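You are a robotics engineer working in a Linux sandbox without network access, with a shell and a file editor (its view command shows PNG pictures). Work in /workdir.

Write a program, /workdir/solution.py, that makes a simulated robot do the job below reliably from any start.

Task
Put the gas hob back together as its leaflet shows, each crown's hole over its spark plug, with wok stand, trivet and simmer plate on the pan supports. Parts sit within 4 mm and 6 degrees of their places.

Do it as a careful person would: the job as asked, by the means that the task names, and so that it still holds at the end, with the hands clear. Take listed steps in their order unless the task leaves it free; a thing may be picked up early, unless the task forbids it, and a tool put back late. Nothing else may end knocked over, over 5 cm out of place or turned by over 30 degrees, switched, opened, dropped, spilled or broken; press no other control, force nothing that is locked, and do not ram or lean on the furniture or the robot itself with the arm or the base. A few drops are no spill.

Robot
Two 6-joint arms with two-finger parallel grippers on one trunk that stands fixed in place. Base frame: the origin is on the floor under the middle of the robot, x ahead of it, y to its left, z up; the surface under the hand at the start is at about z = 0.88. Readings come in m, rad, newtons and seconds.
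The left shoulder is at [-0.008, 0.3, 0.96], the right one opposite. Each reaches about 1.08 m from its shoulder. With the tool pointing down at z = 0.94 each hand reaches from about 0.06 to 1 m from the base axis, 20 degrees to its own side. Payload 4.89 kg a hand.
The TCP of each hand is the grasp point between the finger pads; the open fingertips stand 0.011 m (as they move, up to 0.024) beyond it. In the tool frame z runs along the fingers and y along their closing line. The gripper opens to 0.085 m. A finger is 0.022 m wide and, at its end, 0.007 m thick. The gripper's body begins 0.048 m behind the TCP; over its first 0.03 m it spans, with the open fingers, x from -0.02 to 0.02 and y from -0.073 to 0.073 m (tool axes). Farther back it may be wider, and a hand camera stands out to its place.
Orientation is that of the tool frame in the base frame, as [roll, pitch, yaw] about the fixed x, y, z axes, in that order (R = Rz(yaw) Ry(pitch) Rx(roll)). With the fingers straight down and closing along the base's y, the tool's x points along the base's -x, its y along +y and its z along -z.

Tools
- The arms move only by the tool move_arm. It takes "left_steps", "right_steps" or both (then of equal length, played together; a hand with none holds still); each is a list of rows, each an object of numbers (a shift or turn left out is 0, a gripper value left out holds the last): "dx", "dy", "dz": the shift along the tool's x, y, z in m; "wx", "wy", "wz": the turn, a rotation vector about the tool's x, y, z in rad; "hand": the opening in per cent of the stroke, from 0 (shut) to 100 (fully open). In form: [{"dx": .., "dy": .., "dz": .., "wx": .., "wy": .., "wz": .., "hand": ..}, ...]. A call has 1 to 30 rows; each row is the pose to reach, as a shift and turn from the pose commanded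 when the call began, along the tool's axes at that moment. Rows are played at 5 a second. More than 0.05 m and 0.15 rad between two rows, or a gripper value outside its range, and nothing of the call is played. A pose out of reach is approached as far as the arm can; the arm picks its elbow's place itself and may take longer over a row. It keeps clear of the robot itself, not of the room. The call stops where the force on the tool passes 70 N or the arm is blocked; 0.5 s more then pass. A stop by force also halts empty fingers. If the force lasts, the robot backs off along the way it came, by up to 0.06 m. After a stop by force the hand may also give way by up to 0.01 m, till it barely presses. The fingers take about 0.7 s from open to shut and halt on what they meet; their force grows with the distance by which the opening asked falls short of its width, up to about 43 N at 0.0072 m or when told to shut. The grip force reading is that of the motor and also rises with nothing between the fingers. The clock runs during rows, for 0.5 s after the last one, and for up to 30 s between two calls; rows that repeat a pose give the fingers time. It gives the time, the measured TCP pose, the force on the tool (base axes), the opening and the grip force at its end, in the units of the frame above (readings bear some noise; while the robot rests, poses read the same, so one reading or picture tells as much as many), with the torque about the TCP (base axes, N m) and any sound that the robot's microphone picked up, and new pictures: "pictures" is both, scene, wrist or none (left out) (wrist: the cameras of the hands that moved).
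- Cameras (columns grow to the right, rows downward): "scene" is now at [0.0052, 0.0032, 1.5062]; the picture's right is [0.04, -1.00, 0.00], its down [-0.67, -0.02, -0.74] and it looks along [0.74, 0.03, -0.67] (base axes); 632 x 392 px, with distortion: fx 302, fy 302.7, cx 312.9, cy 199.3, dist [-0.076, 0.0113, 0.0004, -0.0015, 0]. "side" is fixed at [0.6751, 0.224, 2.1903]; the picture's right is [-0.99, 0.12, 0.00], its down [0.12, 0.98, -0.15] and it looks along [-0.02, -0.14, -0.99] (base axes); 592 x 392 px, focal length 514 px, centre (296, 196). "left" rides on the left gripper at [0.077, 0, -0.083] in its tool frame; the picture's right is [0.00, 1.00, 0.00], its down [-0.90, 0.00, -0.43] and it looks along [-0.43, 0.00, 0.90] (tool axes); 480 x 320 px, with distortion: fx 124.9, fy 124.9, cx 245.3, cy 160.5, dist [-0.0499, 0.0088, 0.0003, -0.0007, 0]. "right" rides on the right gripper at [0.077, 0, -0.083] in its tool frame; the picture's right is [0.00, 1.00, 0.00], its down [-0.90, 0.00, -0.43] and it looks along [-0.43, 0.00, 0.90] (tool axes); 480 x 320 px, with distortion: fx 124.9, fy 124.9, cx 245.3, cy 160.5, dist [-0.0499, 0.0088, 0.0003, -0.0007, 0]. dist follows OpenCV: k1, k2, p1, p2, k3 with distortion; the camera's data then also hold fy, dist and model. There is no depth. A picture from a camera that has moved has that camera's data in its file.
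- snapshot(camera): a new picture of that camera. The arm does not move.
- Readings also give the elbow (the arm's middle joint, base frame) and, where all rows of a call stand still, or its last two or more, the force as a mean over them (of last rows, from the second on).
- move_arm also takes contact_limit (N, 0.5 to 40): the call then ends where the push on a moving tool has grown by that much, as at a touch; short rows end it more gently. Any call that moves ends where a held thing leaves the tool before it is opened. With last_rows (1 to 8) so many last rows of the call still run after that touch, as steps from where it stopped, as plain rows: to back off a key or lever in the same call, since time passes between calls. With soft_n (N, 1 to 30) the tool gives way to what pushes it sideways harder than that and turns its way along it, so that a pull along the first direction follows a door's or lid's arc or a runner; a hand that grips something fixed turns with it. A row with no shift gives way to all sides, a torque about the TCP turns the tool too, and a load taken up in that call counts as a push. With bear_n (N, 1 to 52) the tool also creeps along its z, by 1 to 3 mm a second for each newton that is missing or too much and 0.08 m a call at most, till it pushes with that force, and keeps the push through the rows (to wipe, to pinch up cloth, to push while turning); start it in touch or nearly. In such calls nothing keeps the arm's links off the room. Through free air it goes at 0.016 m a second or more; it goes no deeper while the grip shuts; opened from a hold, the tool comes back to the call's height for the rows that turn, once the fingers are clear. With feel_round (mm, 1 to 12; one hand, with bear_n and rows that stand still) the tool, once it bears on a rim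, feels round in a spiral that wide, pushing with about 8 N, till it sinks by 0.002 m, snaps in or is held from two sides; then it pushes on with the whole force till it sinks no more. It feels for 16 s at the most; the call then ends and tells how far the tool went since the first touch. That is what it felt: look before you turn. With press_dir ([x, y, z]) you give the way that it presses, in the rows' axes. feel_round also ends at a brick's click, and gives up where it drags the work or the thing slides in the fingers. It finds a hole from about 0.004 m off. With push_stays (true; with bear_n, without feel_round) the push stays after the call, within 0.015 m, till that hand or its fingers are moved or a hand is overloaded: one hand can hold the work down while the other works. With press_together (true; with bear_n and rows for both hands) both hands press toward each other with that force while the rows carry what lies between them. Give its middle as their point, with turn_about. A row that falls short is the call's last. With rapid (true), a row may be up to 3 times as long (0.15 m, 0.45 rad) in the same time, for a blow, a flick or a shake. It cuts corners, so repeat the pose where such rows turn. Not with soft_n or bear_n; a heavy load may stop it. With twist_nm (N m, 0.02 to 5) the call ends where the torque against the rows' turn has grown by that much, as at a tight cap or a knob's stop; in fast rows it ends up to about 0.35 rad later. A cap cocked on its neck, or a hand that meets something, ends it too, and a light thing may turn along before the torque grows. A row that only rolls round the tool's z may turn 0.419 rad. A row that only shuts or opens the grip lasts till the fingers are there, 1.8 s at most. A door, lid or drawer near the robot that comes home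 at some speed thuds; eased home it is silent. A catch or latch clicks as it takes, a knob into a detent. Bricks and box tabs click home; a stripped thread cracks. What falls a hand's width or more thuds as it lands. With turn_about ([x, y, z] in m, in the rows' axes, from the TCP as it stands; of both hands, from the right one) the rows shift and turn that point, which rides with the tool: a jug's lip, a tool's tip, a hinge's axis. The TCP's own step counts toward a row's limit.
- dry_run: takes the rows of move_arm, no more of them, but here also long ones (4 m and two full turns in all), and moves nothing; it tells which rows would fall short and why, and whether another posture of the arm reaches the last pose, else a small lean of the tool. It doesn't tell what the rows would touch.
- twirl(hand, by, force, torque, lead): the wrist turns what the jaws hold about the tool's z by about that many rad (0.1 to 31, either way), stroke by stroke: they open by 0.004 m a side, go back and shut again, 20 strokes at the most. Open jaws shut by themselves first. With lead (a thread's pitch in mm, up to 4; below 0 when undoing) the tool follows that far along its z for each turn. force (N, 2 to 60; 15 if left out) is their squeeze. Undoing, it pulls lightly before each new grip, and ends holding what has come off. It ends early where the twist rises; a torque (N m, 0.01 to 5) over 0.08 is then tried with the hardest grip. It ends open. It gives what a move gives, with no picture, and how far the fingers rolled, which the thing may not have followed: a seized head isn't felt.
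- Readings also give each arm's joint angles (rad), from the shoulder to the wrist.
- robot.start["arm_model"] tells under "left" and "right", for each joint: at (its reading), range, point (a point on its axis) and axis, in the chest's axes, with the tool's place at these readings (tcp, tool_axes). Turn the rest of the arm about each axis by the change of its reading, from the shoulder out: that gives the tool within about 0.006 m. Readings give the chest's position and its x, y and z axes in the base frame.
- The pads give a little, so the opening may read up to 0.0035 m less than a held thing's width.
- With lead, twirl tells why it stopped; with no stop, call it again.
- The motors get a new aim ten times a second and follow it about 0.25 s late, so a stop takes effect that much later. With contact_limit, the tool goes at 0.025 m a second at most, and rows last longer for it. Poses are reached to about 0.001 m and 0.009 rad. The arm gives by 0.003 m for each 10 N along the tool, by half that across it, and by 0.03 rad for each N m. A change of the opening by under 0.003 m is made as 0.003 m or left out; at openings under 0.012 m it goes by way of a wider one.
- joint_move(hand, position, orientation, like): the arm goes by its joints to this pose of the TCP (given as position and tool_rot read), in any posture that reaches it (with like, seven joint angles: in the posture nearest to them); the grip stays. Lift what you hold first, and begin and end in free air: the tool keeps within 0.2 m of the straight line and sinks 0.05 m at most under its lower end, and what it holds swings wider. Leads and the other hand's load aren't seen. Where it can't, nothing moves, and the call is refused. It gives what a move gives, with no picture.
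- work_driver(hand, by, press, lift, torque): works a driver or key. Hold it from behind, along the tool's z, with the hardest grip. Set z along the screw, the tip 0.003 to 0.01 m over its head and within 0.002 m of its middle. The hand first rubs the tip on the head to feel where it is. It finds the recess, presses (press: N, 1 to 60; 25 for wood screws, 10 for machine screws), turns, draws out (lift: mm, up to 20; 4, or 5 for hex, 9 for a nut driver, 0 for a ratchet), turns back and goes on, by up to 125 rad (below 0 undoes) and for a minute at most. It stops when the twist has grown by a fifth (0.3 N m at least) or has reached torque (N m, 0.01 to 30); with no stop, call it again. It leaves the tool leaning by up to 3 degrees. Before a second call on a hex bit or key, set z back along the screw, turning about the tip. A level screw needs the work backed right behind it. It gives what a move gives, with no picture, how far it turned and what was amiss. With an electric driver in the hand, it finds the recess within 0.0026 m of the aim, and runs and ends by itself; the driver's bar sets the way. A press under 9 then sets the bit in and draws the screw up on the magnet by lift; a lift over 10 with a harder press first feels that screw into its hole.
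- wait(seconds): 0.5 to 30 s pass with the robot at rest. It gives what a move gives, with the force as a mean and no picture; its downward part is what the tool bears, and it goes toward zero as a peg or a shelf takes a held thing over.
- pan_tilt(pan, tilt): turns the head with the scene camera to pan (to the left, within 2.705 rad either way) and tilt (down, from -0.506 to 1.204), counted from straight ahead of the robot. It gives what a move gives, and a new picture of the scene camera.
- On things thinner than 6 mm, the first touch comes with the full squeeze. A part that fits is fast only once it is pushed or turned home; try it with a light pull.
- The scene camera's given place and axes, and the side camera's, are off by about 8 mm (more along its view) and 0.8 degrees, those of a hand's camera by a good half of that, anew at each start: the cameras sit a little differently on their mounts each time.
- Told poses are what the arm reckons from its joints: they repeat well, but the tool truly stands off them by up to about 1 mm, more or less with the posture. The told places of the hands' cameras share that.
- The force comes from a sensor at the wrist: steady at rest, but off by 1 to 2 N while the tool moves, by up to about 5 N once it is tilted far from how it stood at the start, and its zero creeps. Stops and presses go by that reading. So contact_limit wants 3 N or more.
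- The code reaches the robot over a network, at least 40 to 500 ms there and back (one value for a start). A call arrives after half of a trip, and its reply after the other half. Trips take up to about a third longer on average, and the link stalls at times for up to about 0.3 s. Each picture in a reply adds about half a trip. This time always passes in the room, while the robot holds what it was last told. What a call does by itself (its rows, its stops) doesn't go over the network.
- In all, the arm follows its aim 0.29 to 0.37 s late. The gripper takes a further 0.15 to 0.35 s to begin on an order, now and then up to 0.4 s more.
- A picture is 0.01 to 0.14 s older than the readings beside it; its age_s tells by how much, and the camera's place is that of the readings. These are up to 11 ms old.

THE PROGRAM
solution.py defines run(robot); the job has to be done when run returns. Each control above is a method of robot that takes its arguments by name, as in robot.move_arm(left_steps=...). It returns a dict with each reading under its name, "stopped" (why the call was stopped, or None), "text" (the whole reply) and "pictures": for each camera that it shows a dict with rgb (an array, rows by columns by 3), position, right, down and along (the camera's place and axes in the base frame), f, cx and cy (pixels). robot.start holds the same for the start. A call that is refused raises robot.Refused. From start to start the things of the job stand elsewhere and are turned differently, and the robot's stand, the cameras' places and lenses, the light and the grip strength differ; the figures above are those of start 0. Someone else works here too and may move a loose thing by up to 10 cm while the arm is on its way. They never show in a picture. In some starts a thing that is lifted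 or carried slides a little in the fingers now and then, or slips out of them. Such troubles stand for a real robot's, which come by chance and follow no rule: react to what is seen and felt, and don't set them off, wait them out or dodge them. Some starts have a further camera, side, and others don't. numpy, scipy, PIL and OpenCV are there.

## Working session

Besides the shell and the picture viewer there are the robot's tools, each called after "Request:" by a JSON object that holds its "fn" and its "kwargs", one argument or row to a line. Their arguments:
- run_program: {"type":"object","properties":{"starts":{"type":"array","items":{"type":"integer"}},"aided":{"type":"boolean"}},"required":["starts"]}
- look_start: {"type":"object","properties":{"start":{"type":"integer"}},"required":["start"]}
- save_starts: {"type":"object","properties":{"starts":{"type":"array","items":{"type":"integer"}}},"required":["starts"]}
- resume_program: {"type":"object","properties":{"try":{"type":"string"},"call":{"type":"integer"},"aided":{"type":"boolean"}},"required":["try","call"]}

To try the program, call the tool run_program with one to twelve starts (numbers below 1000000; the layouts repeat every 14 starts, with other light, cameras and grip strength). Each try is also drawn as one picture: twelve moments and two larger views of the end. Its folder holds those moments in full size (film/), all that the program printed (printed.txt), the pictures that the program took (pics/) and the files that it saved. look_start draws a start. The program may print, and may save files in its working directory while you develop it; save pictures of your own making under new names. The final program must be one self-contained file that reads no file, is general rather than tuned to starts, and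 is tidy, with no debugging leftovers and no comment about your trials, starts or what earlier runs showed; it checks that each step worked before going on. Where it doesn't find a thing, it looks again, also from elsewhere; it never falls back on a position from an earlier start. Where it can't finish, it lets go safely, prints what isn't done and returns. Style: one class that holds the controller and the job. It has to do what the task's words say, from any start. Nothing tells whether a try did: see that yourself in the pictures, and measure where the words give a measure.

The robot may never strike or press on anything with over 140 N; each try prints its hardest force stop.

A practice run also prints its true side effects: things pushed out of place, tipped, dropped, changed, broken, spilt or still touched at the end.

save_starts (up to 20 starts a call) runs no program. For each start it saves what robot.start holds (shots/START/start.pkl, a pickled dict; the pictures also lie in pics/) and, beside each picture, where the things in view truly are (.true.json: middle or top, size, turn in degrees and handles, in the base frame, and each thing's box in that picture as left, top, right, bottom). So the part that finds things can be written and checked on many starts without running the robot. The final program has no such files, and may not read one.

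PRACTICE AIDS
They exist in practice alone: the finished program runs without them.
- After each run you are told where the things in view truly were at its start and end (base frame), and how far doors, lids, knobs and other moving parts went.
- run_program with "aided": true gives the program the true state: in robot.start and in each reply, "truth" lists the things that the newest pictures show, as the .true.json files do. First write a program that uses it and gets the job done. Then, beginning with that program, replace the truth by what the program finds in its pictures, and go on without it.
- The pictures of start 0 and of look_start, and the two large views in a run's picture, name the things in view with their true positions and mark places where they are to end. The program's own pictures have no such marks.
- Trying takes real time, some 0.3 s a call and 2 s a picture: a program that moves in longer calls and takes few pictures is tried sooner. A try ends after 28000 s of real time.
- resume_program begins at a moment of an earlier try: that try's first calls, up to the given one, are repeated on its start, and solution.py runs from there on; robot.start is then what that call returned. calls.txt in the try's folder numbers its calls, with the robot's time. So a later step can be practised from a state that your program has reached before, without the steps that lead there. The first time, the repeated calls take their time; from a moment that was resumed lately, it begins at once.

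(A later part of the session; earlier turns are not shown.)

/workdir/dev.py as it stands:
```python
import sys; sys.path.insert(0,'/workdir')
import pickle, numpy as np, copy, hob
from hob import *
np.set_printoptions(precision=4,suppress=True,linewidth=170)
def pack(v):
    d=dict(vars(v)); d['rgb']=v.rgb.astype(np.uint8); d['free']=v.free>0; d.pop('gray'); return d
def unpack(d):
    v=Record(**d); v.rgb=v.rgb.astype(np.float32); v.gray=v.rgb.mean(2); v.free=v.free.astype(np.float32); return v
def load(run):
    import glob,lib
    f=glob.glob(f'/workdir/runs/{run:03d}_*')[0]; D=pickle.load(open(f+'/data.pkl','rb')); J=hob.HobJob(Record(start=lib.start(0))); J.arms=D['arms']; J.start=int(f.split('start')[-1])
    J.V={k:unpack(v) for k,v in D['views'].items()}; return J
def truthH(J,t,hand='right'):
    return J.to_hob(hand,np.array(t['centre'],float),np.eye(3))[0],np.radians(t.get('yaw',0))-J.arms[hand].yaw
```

```bash
cd /workdir && ls && wc -l src/*.py dev.py && cat src/a_head.py src/b_motion.py
```

```text
__pycache__
build.py
cal.py
dev.py
hob.py
lay.py
leaf_fit.pkl
leaf_top.npy
lib.py
m0right.npy
mont.py
pics
runs
shots
solution.py
src
start0
t1.py
t2.py
t3.py
tab.py
v
   82 src/a_head.py
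  147 src/b_motion.py
  184 src/c_camera.py
   14 dev.py
  427 total
"""Puts the gas hob back together: crowns, caps, pan supports, then the accessories.

Places are given in the hob's frame: the origin is on the counter under the middle of the
glass, x points to the back, y to the left and z up. Lengths are in m, angles in rad.
"""
from types import SimpleNamespace as Record

import cv2
import numpy as np
from scipy.ndimage import gaussian_filter1d, map_coordinates
from scipy.optimize import least_squares
from scipy.spatial.transform import Rotation

DEG = np.pi / 180
UP = np.array([0., 0., 1.])
HANDS = ('right', 'left')

# The robot.
COUNTER = .88
STROKE = .085
CAMERA_AT = np.array([.077, 0, -.083])
CAMERA_AXES = Rotation.from_matrix([[0, -.9027, -.4303], [1, 0, 0], [0, -.4303, .9027]]).as_matrix()
PARK = {'right': (.35, -.6, 1.12), 'left': (.35, .62, 1.3)}

# The hob.
GLASS = np.array([.232, .288, .005])
CALIBRATION = ((.03, -.02, .17, -150, 0), (.08, .0, .26, -90, 0), (.0, -.06, .17, -45, 15),
               (.0, -.04, .17, 0, 0), (.15, -.15, .3, 0, -20), (.03, -.08, .24, 45, 15),
               (.07, -.04, .17, 90, 0), (.1, -.03, .22, 135, -10))
SURVEY = ((-.32, .33, -90, -15), (-.3, .55, -90, -15), (-.2, .45, 0, 0), (-.1, .55, -90, -15),
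          (-.1, .33, -90, -15), (.08, .3, -90, -15), (.08, .45, 0, 15), (.1, .58, -90, -15))


def rot(vector):
    return cv2.Rodrigues(np.array(vector, float))[0]


def rotvec(matrix):
    return Rotation.from_matrix(matrix).as_rotvec()


def spin(angle):
    return rot([0, 0, angle])


def toward(angle):
    """Level unit vectors at the given angles."""
    return np.stack([np.cos(angle), np.sin(angle), np.zeros_like(angle)], -1)


def wrap(angle, period=2 * np.pi):
    return (angle + period / 2) % period - period / 2


def at(point, z):
    return np.array([point[0], point[1], z])


def apart(a, b):
    """The level distance between two points."""
    return np.linalg.norm((np.asarray(a) - b)[..., :2], axis=-1)


def down(heading, lean=0.):
    """Tool axes with the fingers down, leaning toward the heading that the camera faces."""
    return spin(heading) @ rot([0, -lean, 0]) @ np.diag([-1., 1., -1.])


def tip_length(width):
    """How far the fingertips stand beyond the TCP at this opening."""
    return np.sqrt(.0571 ** 2 - (width / 2 - .005) ** 2) - .0325


def hand_boxes(width):
    """Low and high corners of the hand's left half in tool axes: pad, link, knuckle, body."""
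    half, tip = width / 2, tip_length(width)
    return np.array([[(-.011, half, tip - .038), (.011, half + .007, tip)],
                     [(-.014, half - .002, tip - .062), (.014, half + .024, tip - .036)],
                     [(-.02, .7 * half, -.1), (.02, .058 + .35 * half, tip - .06)],
                     [(-.035, 0, -.24), (.035, .04, -.062)]])


class HobJob:
    """The controller and the job. A step that fails raises RuntimeError and is tried again."""

    def __init__(self, robot):
        self.robot = robot
        self.reply = robot.start
        chest, axes = np.array(self.reply['chest position']), np.array(self.reply['chest axes']).T
        self.arms = {}
        for hand in HANDS:
            model, used = robot.start['arm_model'][hand], [0, 1, 3, 4, 5, 6]
            self.arms[hand] = Record(
                home=np.array(model['at'])[used], limits=np.array(model['range'])[used],
                points=np.array(model['point'])[used] @ axes.T + chest,
                axes=np.array(model['axis'])[used] @ axes.T,
                tcp=axes @ model['tcp'] + chest, tool=axes @ np.array(model['tool_axes']).T,
                origin=COUNTER * UP, yaw=0., mount=np.zeros(6), calibrated=False, parked=False,
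                aim=None)

    # ------------------------------------------------------------------ kinematics

    def to_base(self, hand, p, R):
        arm = self.arms[hand]
        return arm.origin + spin(arm.yaw) @ p, spin(arm.yaw) @ R

    def to_hob(self, hand, p, R):
        arm = self.arms[hand]
        return (np.asarray(p) - arm.origin) @ spin(arm.yaw), spin(-arm.yaw) @ R

    def base_pose(self, hand):
        return (np.array(self.reply[hand + '_position'], float),
                Rotation.from_euler('xyz', self.reply[hand + '_tool_rot']).as_matrix())

    def pose(self, hand):
        return self.to_hob(hand, *self.base_pose(hand))

    def width(self, hand):
        return self.reply[hand + '_grip_width']

    def force(self, hand):
        return np.array(self.reply[hand + '_ft_force']) @ spin(self.arms[hand].yaw)

    def joints(self, hand):
        return np.array(self.reply[hand + '_joint angles'])[[0, 1, 3, 4, 5, 6]]

    def chain(self, hand, q):
        """The tool's pose and the joints' points and axes at these angles, in the base frame."""
        arm = self.arms[hand]
        t, R, points, axes = np.zeros(3), np.eye(3), [], []
        for point, axis, turn in zip(arm.points, arm.axes, q - arm.home):
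            points.append(R @ point + t)
            axes.append(R @ axis)
            step = rot(axis * turn)
            t, R = t + R @ (point - step @ point), R @ step
        return R @ arm.tcp + t, R @ arm.tool, np.array(points), np.array(axes)

    def solve(self, hand, p, R, margin=0.):
        """Joint angles for a pose in the arm's usual posture, or None if it is out of reach."""
        arm = self.arms[hand]
        p, R = self.to_base(hand, p, R)
        q = arm.home.copy()
        low, high = arm.limits.T.copy()
        low[[2, 4]] = .15 + margin, .15
        for _ in range(40):
            t, tool, points, axes = self.chain(hand, q)
            error = np.r_[p - t, .3 * np.cross(tool[:, 2], R[:, 2])]
            if np.linalg.norm(error) < 5e-4:
                roll = np.arctan2(np.cross(tool[:, 0], R[:, 0]) @ axes[5], tool[:, 0] @ R[:, 0])
                q[5] = wrap(q[5] + roll)
                return q if abs(q[5]) < high[5] - .03 - margin / 2 else None
            swing = axes[:5] - np.outer(axes[:5] @ tool[:, 2], tool[:, 2])
            J = np.hstack([np.cross(axes[:5], t - points[:5]), .3 * swing])
            step = np.linalg.solve(J @ J.T + 1e-4 * np.eye(5), J @ error)
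            q[:5] = np.clip(q[:5] + step / max(1, abs(step).max() / .5), low[:5], high[:5])
        return None

    # ------------------------------------------------------------------ motion

    def play(self, hand, poses, width=None, pressing=False, **options):
        """Runs the tool through the poses and tells why it stopped early, if it did.

        Rows count from the measured pose, or while pressing from the pose last aimed at.
        """
        arm = self.arms[hand]
        arm.parked = False
        p0, R0 = arm.aim if pressing else self.pose(hand)
        rows = []
        for p, R in poses:
            numbers = np.r_[(p - p0) @ R0, rotvec(R0.T @ R)].tolist()
            rows.append(dict(zip(('dx', 'dy', 'dz', 'wx', 'wy', 'wz'), numbers)))
            if width is not None:
                rows[-1]['hand'] = float(np.clip(100 * width / STROKE, 0, 100))
        self.reply = self.robot.move_arm(**{hand + '_steps': rows}, **options)
        arm.aim = self.pose(hand) if self.reply['stopped'] else poses[-1]
        return self.reply['stopped']

    def move(self, hand, p, R=None, width=None, step=.04, turn=.12, pressing=False, **options):
        """Moves in a straight line, turning the way round that the wrist allows."""
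        p0, R0 = self.arms[hand].aim if pressing else self.pose(hand)
        R = R0 if R is None else R
        q0, q1 = self.joints(hand), self.solve(hand, p, R)
        if q1 is None:
            raise RuntimeError(f'a pose is out of reach of the {hand} arm')
        shares = np.linspace(0, 1, 13)
        turns = [self.to_hob(hand, *self.chain(hand, q0 + s * (q1 - q0))[:2])[1] for s in shares]
        if abs(q1 - q0).max() < 1:
            turns = [R0 @ rot(s * rotvec(R0.T @ R)) for s in shares]
        turns[0], turns[-1] = R0, R
        swings = [rotvec(a.T @ b) for a, b in zip(turns, turns[1:])]
        count = int(max(np.linalg.norm(p - p0) / step, 12 * np.linalg.norm(swings, axis=1).max() / turn)) + 1
        poses = []
        for s in np.arange(1, count + 1) / count:
            k = min(int(12 * s), 11)
            poses.append((p0 + s * (p - p0), turns[k] @ rot((12 * s - k) * swings[k])))
        pieces = np.array_split(np.arange(count), 1 + (count - 1) // 22)
        for k, piece in enumerate(pieces):
            rows = [poses[i] for i in piece]
            if k < len(pieces) - 1:
                settings = {key: options[key] for key in options if key != 'pictures'}
            else:
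                rows, settings = rows + [poses[-1]] * (2 if 'pictures' in options else 1), options
            stopped = self.play(hand, rows, width, pressing or k > 0, **settings)
            if stopped and 'contact_limit' in options and 'changed by' in stopped:
                return True
            if stopped:
                raise RuntimeError(stopped)
        return False

    def touch(self, hand, p, limit=4, step=.002):
        """Moves slowly toward p and tells whether something was met on the way."""
        return self.move(hand, p, step=step, contact_limit=limit)

    def rise(self, hand, z, step=.04):
        p, R = self.pose(hand)
        if p[2] < z:
            self.move(hand, at(p, z), R, step=step)

    def grip(self, hand, width):
        """Drives the fingers to an opening and gives the opening that they reach."""
        self.play(hand, [self.arms[hand].aim] * 4, width, pressing=True)
        return self.width(hand)

    def park(self, hand):
        if not self.arms[hand].parked:
            p, R = self.to_hob(hand, PARK[hand], down(0))
            self.move(hand, p, R)
            self.arms[hand].parked = True
```

```bash
cd /workdir && cat src/c_camera.py dev.py solution.py build.py
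```

```text
    # ------------------------------------------------------------------ cameras

    def view(self, name):
        """The named camera's picture in the last reply, with what is needed to measure in it."""
        picture = self.reply['pictures'][name]
        rgb = np.asarray(picture['rgb'], np.float32)
        view = Record(
            rgb=rgb, gray=rgb.mean(2), hand=name if name in HANDS else None,
            focal=np.array([picture['f'], picture.get('fy', picture['f'])]),
            centre=np.array([picture['cx'], picture['cy']]) - .5,
            lens=np.array(picture.get('dist', np.zeros(5)), float), free=np.ones(rgb.shape[:2], np.float32))
        if view.hand:
            view.pose = self.base_pose(name)
            view.free = self.past_the_hand(view, self.width(name))
        else:
            axes = np.column_stack([picture[key] for key in ('right', 'down', 'along')])
            view.pose = np.array(picture['position'], float), Rotation.from_matrix(axes).as_matrix()
        return view

    def past_the_hand(self, view, width):
        """1 for the pixels of a hand camera that do not show the hand itself, else 0."""
        rows, columns = view.gray.shape
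        pixels = np.dstack(np.meshgrid(np.arange(1.5, columns, 4), np.arange(1.5, rows, 4)))
        flat = cv2.undistortPoints(((pixels - view.centre) / view.focal).reshape(-1, 1, 2), np.eye(3), view.lens)
        rays = np.c_[flat[:, 0], np.ones(len(flat))] @ CAMERA_AXES.T
        rays[:, 1] = abs(rays[:, 1]) + 1e-9
        free = np.ones(len(rays), bool)
        for low, high in hand_boxes(width):
            a, b = (low - .004 - CAMERA_AT) / rays, (high + .004 - CAMERA_AT) / rays
            enter, leave = np.minimum(a, b).max(1), np.maximum(a, b).min(1)
            free &= (enter > leave) | (leave < 0)
        free = cv2.resize(free.reshape(pixels.shape[:2]).astype(np.float32), (columns, rows))
        return (free > .99).astype(np.float32)

    def look(self, hand, p, R, width=None):
        self.move(hand, p, R, width, pictures='wrist')
        return self.view(hand)

    def camera(self, view):
        """Where the camera of a view was, and its axes."""
        p, R = self.to_hob(view.hand or 'right', *view.pose)
        if view.hand:
            mount = self.arms[view.hand].mount
            p, R = p + R @ (CAMERA_AT + mount[:3]), R @ CAMERA_AXES @ rot(mount[3:])
        return p, R

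    def project(self, view, points):
        p, R = self.camera(view)
        seen = (points - p) @ R
        depth = np.maximum(seen[..., 2], 1e-3)
        x, y = seen[..., 0] / depth, seen[..., 1] / depth
        r, (k1, k2, p1, p2, k3) = x * x + y * y, view.lens
        gain = 1 + r * (k1 + r * (k2 + r * k3))
        pixels = np.stack([x * gain + 2 * p1 * x * y + p2 * (r + 2 * x * x),
                           y * gain + 2 * p2 * x * y + p1 * (r + 2 * y * y)], -1) * view.focal + view.centre
        pixels[r > 6] = -99
        return pixels

    def sample(self, view, points, image=None):
        """What a view shows at a table of points; NaN where it does not show them."""
        pixels = self.project(view, points).astype(np.float32)
        values = cv2.remap(view.gray if image is None else image, pixels, None, cv2.INTER_LINEAR)
        values[cv2.remap(view.free, pixels, None, cv2.INTER_LINEAR) < .99] = np.nan
        return values

    @staticmethod
    def grid(low, high, pitch, z):
        x, y = np.meshgrid(*(np.arange(a, b + pitch / 2, pitch) for a, b in zip(low, high)), indexing='ij')
        return np.dstack([x, y, np.full_like(x, z)])

    @staticmethod
    def blend(layers, share=.5):
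        """The quantile over the layers of those that hold a value at a place."""
        ranked = np.sort(layers, axis=0)
        count = np.isfinite(ranked).sum(0)
        rank = np.round(share * np.maximum(count - 1, 0)).astype(int)
        return np.take_along_axis(ranked, rank[None], 0)[0]

    def edges(self, view, points, outward, reach):
        """The strongest dark-to-light edge within reach (pixels) of each point of an outline.

        Gives its pixel, the outward direction in the picture, and whether there is one.
        """
        pixels = self.project(view, points)
        along = self.project(view, points + 1e-3 * np.cross(UP, outward)) - pixels
        across = along[:, ::-1] * [-1, 1] / (np.linalg.norm(along, axis=1)[:, None] + 1e-9)
        across *= np.sign((across * (self.project(view, points + 1e-3 * outward) - pixels)).sum(1))[:, None]
        shifts = np.arange(-reach - 2, reach + 2.1, .25)
        line = (pixels[:, None] + across[:, None] * shifts[:, None]).transpose(2, 0, 1)[::-1]
        slope = 4 * gaussian_filter1d(map_coordinates(view.gray, line, order=1), 2.5, order=1)
        peak, row = slope[:, 8:-8].argmax(1) + 8, np.arange(len(points))
        a, b, c = slope[row, peak - 1], slope[row, peak], slope[row, peak + 1]
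        found = (b >= np.maximum(a, c)) & (b > 10) & (map_coordinates(view.free, line, order=1).min(1) > .99)
        shift = shifts[peak] + .125 * (a - c) / np.minimum(a - 2 * b + c, -1e-6)
        return pixels + across * shift[:, None], across, found

    # ------------------------------------------------------------------ the hob's frame

    def spot_hob(self, views):
        """Sets both arms' frames roughly, from the dark rectangle of the glass."""
        for arm in self.arms.values():
            arm.origin, arm.yaw = COUNTER * UP, 0.
        table = self.grid((-1.3, -1.3), (1.3, 1.3), .01, GLASS[2])
        light = self.blend([self.sample(v, table) / np.percentile(v.gray, 85) for v in views])
        dark = np.nan_to_num(np.clip((.35 - light) / .15, -1, 1))
        stamp, best = self.grid((-.42, -.42), (.42, .42), .01, 0), (-np.inf,)
        for yaw in np.arange(-90, 90, 1.5) * DEG:
            outside = (abs(stamp @ spin(yaw)) - GLASS)[..., :2].max(2)
            inner, border = outside < 0, abs(outside - .02) < .02
            rim = abs(outside + .02) < .02
            kernel = (inner / inner.sum() + rim / rim.sum()) / 2 - border / border.sum()
            score = cv2.filter2D(dark.astype(np.float32), -1, kernel)
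            best = max(best, (score.max(), yaw, tuple(table.reshape(-1, 3)[score.argmax()])))
        score, yaw, middle = best
        if toward(yaw) @ middle < 0:
            yaw += np.pi
        for arm in self.arms.values():
            arm.origin, arm.yaw = at(middle, COUNTER), yaw
        return score > 1

    def find_hob(self):
        views = [self.view(name) for name in ('scene', *HANDS)]
        for pan in (-.5, 0, -1, .5, None):
            if self.spot_hob(views):
                return
            if pan is not None:
                self.reply = self.robot.pan_tilt(pan=pan, tilt=.7)
                views.append(self.view('scene'))
        raise RuntimeError('the hob is not in sight')

    def fit_glass(self, hand, views):
        """Fits the camera's mount and the arm's frame to the glass's edges; gives the misfit."""
        arm = self.arms[hand]
        run = np.linspace(-.96, .96, 50)[:, None]
        outward = np.repeat(toward(np.arange(4) * np.pi / 2), 50, 0)
        outline = (outward + np.tile(run, (4, 1)) * np.cross(UP, outward)) * GLASS

        def settle(x):
            arm.mount, arm.origin, arm.yaw = x[:6], at(x[6:8], arm.origin[2]), x[8]

        def silhouette(view):
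            behind = ((outline - self.camera(view)[0]) * outward).sum(1) > 0
            return outline + np.outer(behind, GLASS[2] * UP)

        def misfit(x):
            settle(x)
            parts = [((self.project(view, points) - pixels) * across).sum(1) - x[9]
                     for view, points, pixels, across in marks]
            return np.concatenate(parts + [x[:6] * 30])

        x = np.r_[arm.mount, arm.origin[:2], arm.yaw, 0]
        for reach in (16, 8, 3, 2):
            marks = []
            for view in views:
                points = silhouette(view)
                pixels, across, found = self.edges(view, points, outward, reach)
                marks.append((view, points[found], pixels[found], across[found]))
            fit = least_squares(misfit, x, loss='cauchy', f_scale=reach / 6, x_scale='jac')
            x = fit.x
            settle(x)
        return np.median(abs(fit.fun)) if len(fit.fun) > 40 * len(views) else np.inf

    def calibrate(self, hand):
        """Feels the height of the glass and looks at its front left corner from all sides."""
        arm = self.arms[hand]
        corner = GLASS * [-1, 1, 0]
        spot = corner + [.04, -.04, 0]
        self.move(hand, at(spot, .2), down(0), STROKE)
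        self.move(hand, at(spot, .045), down(0), 0)
        if not self.touch(hand, at(spot, .015)):
            raise RuntimeError('the glass is not where it was seen')
        arm.origin = arm.origin + UP * (self.pose(hand)[0][2] - tip_length(0) - GLASS[2])
        self.rise(hand, .1)
        views = []
        for x, y, z, heading, lean in CALIBRATION:
            R = down(heading * DEG, lean * DEG)
            p = corner + [x, y, z] - R @ CAMERA_AT
            if self.solve(hand, p, R, .1) is not None:
                views.append(self.look(hand, p, R, STROKE))
        if self.fit_glass(hand, views) > .4:
            raise RuntimeError('the edges of the glass are not clear')
        arm.calibrated = True
        return views

import sys; sys.path.insert(0,'/workdir')
import pickle, numpy as np, copy, hob
from hob import *
np.set_printoptions(precision=4,suppress=True,linewidth=170)
def pack(v):
    d=dict(vars(v)); d['rgb']=v.rgb.astype(np.uint8); d['free']=v.free>0; d.pop('gray'); return d
def unpack(d):
    v=Record(**d); v.rgb=v.rgb.astype(np.float32); v.gray=v.rgb.mean(2); v.free=v.free.astype(np.float32); return v
def load(run):
    import glob,lib
    f=glob.glob(f'/workdir/runs/{run:03d}_*')[0]; D=pickle.load(open(f+'/data.pkl','rb')); J=hob.HobJob(Record(start=lib.start(0))); J.arms=D['arms']; J.start=int(f.split('start')[-1])
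    J.V={k:unpack(v) for k,v in D['views'].items()}; return J
def truthH(J,t,hand='right'):
    return J.to_hob(hand,np.array(t['centre'],float),np.eye(3))[0],np.radians(t.get('yaw',0))-J.arms[hand].yaw
import sys,os; sys.path.insert(0,'/workdir')
from dev import *
class D(HobJob):
    V={}; T={}; tag='x'
    def view(s,name):
        v=super().view(name); v.truth={t['name']:t for t in s.reply['truth']}; s.T.update(v.truth); s.V[f'{s.tag}{len(s.V):03d}']=pack(v); return v
    def fit_glass(s,h,V):
        e=super().fit_glass(h,V); a=s.arms[h]; print(h,len(V),round(e,3),a.origin,np.degrees(a.yaw).round(2),a.mount); return e
def run(robot):
    J=D(robot)
    try:
        J.tag='start'; J.find_hob(); J.park('left'); J.tag='calr'; J.calibrate('right'); J.tag='sur'; J.rise('right',.3); todo=list(SURVEY)
        names=[n for n in J.T if any(k in n for k in('crown','cap','ring','trivet','stand','simmer'))]
        for h in HANDS:
            if h=='left':
                if not todo and not names: break
                J.park('right'); J.tag='calL'; J.move(h,[-.25,.35,.3],down(0)); J.calibrate('left'); J.rise(h,.3)
            J.tag='sur'
            for st in list(todo):
                p,R=np.array([*st[:2],.3]),down(st[2]*DEG,st[3]*DEG)
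                if J.solve(h,p,R,.1) is not None: J.look(h,p,R,STROKE); todo.remove(st)
            J.move(h,[-.1,.4,.25],down(0))
            for n in list(names):
                c=truthH(J,J.T[n],h)[0]; top=2*c[2]; a=(-30 if c[1]<.53 and c[0]>0 else 0)*DEG; R=down(a); hgt=max(.13,1.9*max(J.T[n]['size'][:2])/2*1.15+.02)
                if c[1]>.6: R=down(60*DEG)
                p=at(c,top+hgt)-R@CAMERA_AT; p2=at(c,top+.05)
                if c[0]>.08 or 'crown' in n and c[0]>0 or c[1]>.6: p=p2+[0,0,.02]-R@[.03,0,0]*0
                if J.solve(h,p,R,.1) is None or J.solve(h,p2,R,.1) is None: continue
                J.move(h,at(p,.14),R); J.tag=n+'_'; J.look(h,p,R); J.look(h,p2-[0,0,.015],R); J.rise(h,.14); names.remove(n); J.move(h,at((p+[-.1,.4,0])/2,.15),R)
            J.move(h,[-.1,.3,.2],down(0))
            if h=='right':
                for n,b in dict(wok=(-.0751,.1633),medium=(.1258,.1505),large=(.1236,-.162),small=(-.077,-.1625)).items():
                    J.tag='b'+n; R=down(-140*DEG if b[0]>0 else 0)
                    if J.solve(h,at(b,.15)-R@CAMERA_AT,R,.1) is None: R=down(140*DEG)
                    J.look(h,at(b,.15)-R@CAMERA_AT,R)
                J.tag='sup'
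                for y in(.11,-.17):
                    R=down(0,76*DEG)@spin(-np.pi/2); J.move(h,[0,y,.3],down(0,40*DEG)@spin(-np.pi/2)); J.look(h,np.array([.16,y,.36]),R); J.look(h,np.array([.27,y,.41]),R,.04); J.move(h,[.1,y,.36],R)
        J.park('right'); J.park('left'); J.tag='scene'; J.reply=robot.pan_tilt(pan=float(np.arctan2(*J.to_base('right',np.array([-.1,.4,0]),np.eye(3))[0][1::-1])),tilt=.75); J.view('scene')
        print('left over',todo,names)
    finally:
        pickle.dump(dict(arms=J.arms,views=J.V),open('data.pkl','wb'))
import glob
s=''.join(open(f).read() for f in sorted(glob.glob('/workdir/src/?_*.py')))
open('/workdir/hob.py','w').write(s)
```

```bash
cd /workdir; cat lib.py | head -80; cat mont.py; cat lay.py; ls runs | tail -20
```

```text
import numpy as np, cv2, pickle, os
from scipy.spatial.transform import Rotation as Rot
def rz(a): return Rot.from_rotvec([0,0,a]).as_matrix()
def rv(v): return Rot.from_rotvec(v).as_matrix()
DOWN=np.diag([-1.,1,-1])
def down(yaw=0,tilt=0):
    "yaw: heading the hand camera looks toward; tilt: fingers lean toward that heading"
    return rz(yaw)@rv([0,-tilt,0])@DOWN
class Dev:
    def __init__(s,robot):
        s.r=robot; s.last=robot.start; s.cmd={}; s.n=0; s.log=[]
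        for h in ('left','right'): s.cmd[h]=s.pose(h)
    def pose(s,h):
        return np.array(s.last[h+'_position'],float),Rot.from_euler('xyz',s.last[h+'_tool_rot']).as_matrix()
    def rows(s,h,p,R,n,hand=None):
        p0,R0=s.cmd[h]; d=R0.T@(np.array(p)-p0); w=Rot.from_matrix(R0.T@R).as_rotvec()
        out=[]
        for i in range(1,n+1):
            a=i/n; r=dict(zip(('dx','dy','dz','wx','wy','wz'),map(float,list(d*a)+list(w*a))))
            if hand is not None: r['hand']=float(hand)
            out.append(r)
        return out
    def go(s,h,p=None,R=None,hand=None,step=.045,turn=.14,hold=0,**kw):
        p0,R0=s.cmd[h]
        if p is not None or R is not None:
            p=p0 if p is None else np.array(p,float); R=R0 if R is None else R
            if np.linalg.norm(s.pose(h)[0]-p0)<.0015 or np.linalg.norm(s.last[h+'_ft_force'])<3: p0,R0=s.cmd[h]=s.pose(h)
        else: p,R=p0,R0
        w=Rot.from_matrix(R0.T@R).as_rotvec()
        n=int(max(1,np.ceil(np.linalg.norm(p-p0)/step),np.ceil(np.linalg.norm(w)/turn)))
        if n+hold>30:
            s.go(h,(p+p0)/2,R0@rv(w/2),hand,step,turn,**kw)
            if s.last['stopped']: return s.last
            return s.go(h,p,R,hand,step,turn,hold,**kw)
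        rows=s.rows(h,p,R,n,hand); rows+=[rows[-1]]*hold
        s.last=s.r.move_arm(**{h+'_steps':rows},**kw)
        pm,Rm=s.pose(h)
        if s.last['stopped']:
            ('changed by' in s.last['stopped']) or print('STOP',h,s.last['stopped'][:75],np.round(pm,4),s.last[h+'_ft_force']); s.cmd[h]=(pm,Rm)
        else:
            s.cmd[h]=(p,R)
            e=np.linalg.norm(pm-p)
            if e>.004 and np.linalg.norm(s.last[h+'_ft_force'])<4: print("short",h,np.round(p,3),np.round(pm,3),s.last["text"].split("\n")[-1][:200]); s.cmd[h]=(pm,Rm)
        return s.last
    def grip(s,h,pct,hold=3): return s.go(h,hand=pct,hold=hold)
    def snap(s,c,name=None):
        r=s.r.snapshot(camera=c); p=dict(r['pictures'][c])
        for k in s.last:
            if k not in('pictures','text'): p['r_'+k]=s.last[k]
        p['truth']=r.get('truth')
        name=name or f'{s.n:03d}'; s.n+=1
        pickle.dump(p,open(f'{name}.pkl','wb')); return p
    def camat(s,h,target,dist,along,up=(0,0,1)):
        "tool pose that puts the hand camera at dist from target looking along"
        a=np.array(along,float); a/=np.linalg.norm(a); u=np.array(up,float); u=u-a*(u@a); u/=np.linalg.norm(u)
        C=np.column_stack([np.cross(u,a),u,a])  # right, down(=up: picture is upside down), along
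        T=np.column_stack([[0,1,0],[-.9027,0,-.4303],[-.4303,0,.9027]])
        R=C@T.T; u_,_,v_=np.linalg.svd(R); R=u_@v_
        return np.array(target)-a*dist-R@np.array([.077,0,-.083]),R
    def truth(s):
        t=s.last.get('truth'); t=t['things'] if isinstance(t,dict) else t
        return {x['name']:x for x in t}
class Pic:
    def __init__(s,p):
        if isinstance(p,str): p=pickle.load(open(p,'rb'))
        s.d=p; s.rgb=p['rgb']; s.p=np.array(p['position'],float)
        u,_,v=np.linalg.svd(np.column_stack([p['right'],p['down'],p['along']])); s.R=u@v
        s.f=np.array([p['f'],p.get('fy',p['f'])]); s.c=np.array([p['cx'],p['cy']]); s.k=np.array(p.get('dist',np.zeros(5)),float)
    def proj(s,P):
        q=(np.asarray(P,float)-s.p)@s.R; x=q[...,0]/q[...,2]; y=q[...,1]/q[...,2]; r=x*x+y*y; k=s.k
        g=1+k[0]*r+k[1]*r*r+k[4]*r**3
        uv=np.stack([x*g+2*k[2]*x*y+k[3]*(r+2*x*x),y*g+k[2]*(r+2*y*y)+2*k[3]*x*y],-1)*s.f+s.c
        uv[q[...,2]<=0]=-1e3
        return uv
    def ray(s,uv):
        uv=np.asarray(uv,float); K=np.array([[s.f[0],0,s.c[0]],[0,s.f[1],s.c[1]],[0,0,1]])
        n=cv2.undistortPointsIter(uv.reshape(-1,1,2),K,s.k,None,None,(3,30,1e-9)).reshape(uv.shape)
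        d=np.concatenate([n,np.ones(n.shape[:-1]+(1,))],-1)@s.R.T
        return d/np.linalg.norm(d,axis=-1,keepdims=True)
    def hit(s,uv,z):
import sys,pickle,numpy as np,cv2
# mont.py out scale cols gamma files... ; optional crop by env
import os
out=sys.argv[1]; sc=float(sys.argv[2]); cols=int(sys.argv[3]); g=float(sys.argv[4]); ims=[]
crop=[int(x) for x in os.environ['CROP'].split(',')] if 'CROP' in os.environ else None
for f in sys.argv[5:]:
    im=pickle.load(open(f,'rb'))['rgb'][:,:,::-1] if f.endswith('pkl') else cv2.imread(f)
    if crop: im=im[crop[1]:crop[3],crop[0]:crop[2]]
    im=cv2.resize(np.ascontiguousarray(im),None,fx=sc,fy=sc,interpolation=cv2.INTER_CUBIC)
    im=(255*(im/255.)**g).astype(np.uint8)
    cv2.putText(im,os.path.basename(f)[:-4],(3,14),0,.5,(0,255,255),1); ims.append(im)
h=max(i.shape[0] for i in ims); w=max(i.shape[1] for i in ims); rows=-(-len(ims)//cols)
M=np.zeros((rows*h,cols*w,3),np.uint8)
for k,im in enumerate(ims): M[k//cols*h:k//cols*h+im.shape[0],k%cols*w:k%cols*w+im.shape[1]]=im
cv2.imwrite(out,M)
from lib import *
import json,glob
def truthK(s):
    T={}
    for f in glob.glob(f'shots/{s}/pics/*.true.json'):
        j=json.load(open(f)); j=j['things'] if isinstance(j,dict) else j
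        for t in j: T[t['name']]=t
    R,t=toK(s); out={}
    for n,x in T.items():
        out[n]=(R.T@(np.array(x['centre'])-t),x.get('yaw',0)+(45 if s in(9,12) else 0),x)
    return out
if __name__=='__main__':
    A=[truthK(s) for s in range(14)]
    for n in A[0]:
        print(n[:18].ljust(18),' '.join('%3d,%4d@%4d'%(a[n][0][0]*1000,a[n][0][1]*1000,a[n][1]) if n in a else '      -     ' for a in A[:7]))
        print(' '*18,' '.join('%3d,%4d@%4d'%(a[n][0][0]*1000,a[n][0][1]*1000,a[n][1]) if n in a else '      -     ' for a in A[7:]))
    print(A[0]['simmer plate'][2])
014_start0
015_start0
016_start0
017_start0
018_start0
019_start0
020_start0
021_start0
022_start0
023_start0
024_start0
025_start0
026_start0
027_start0
028_start0
029_start0
030_start0
031_start0
032_start2
032_start9
```

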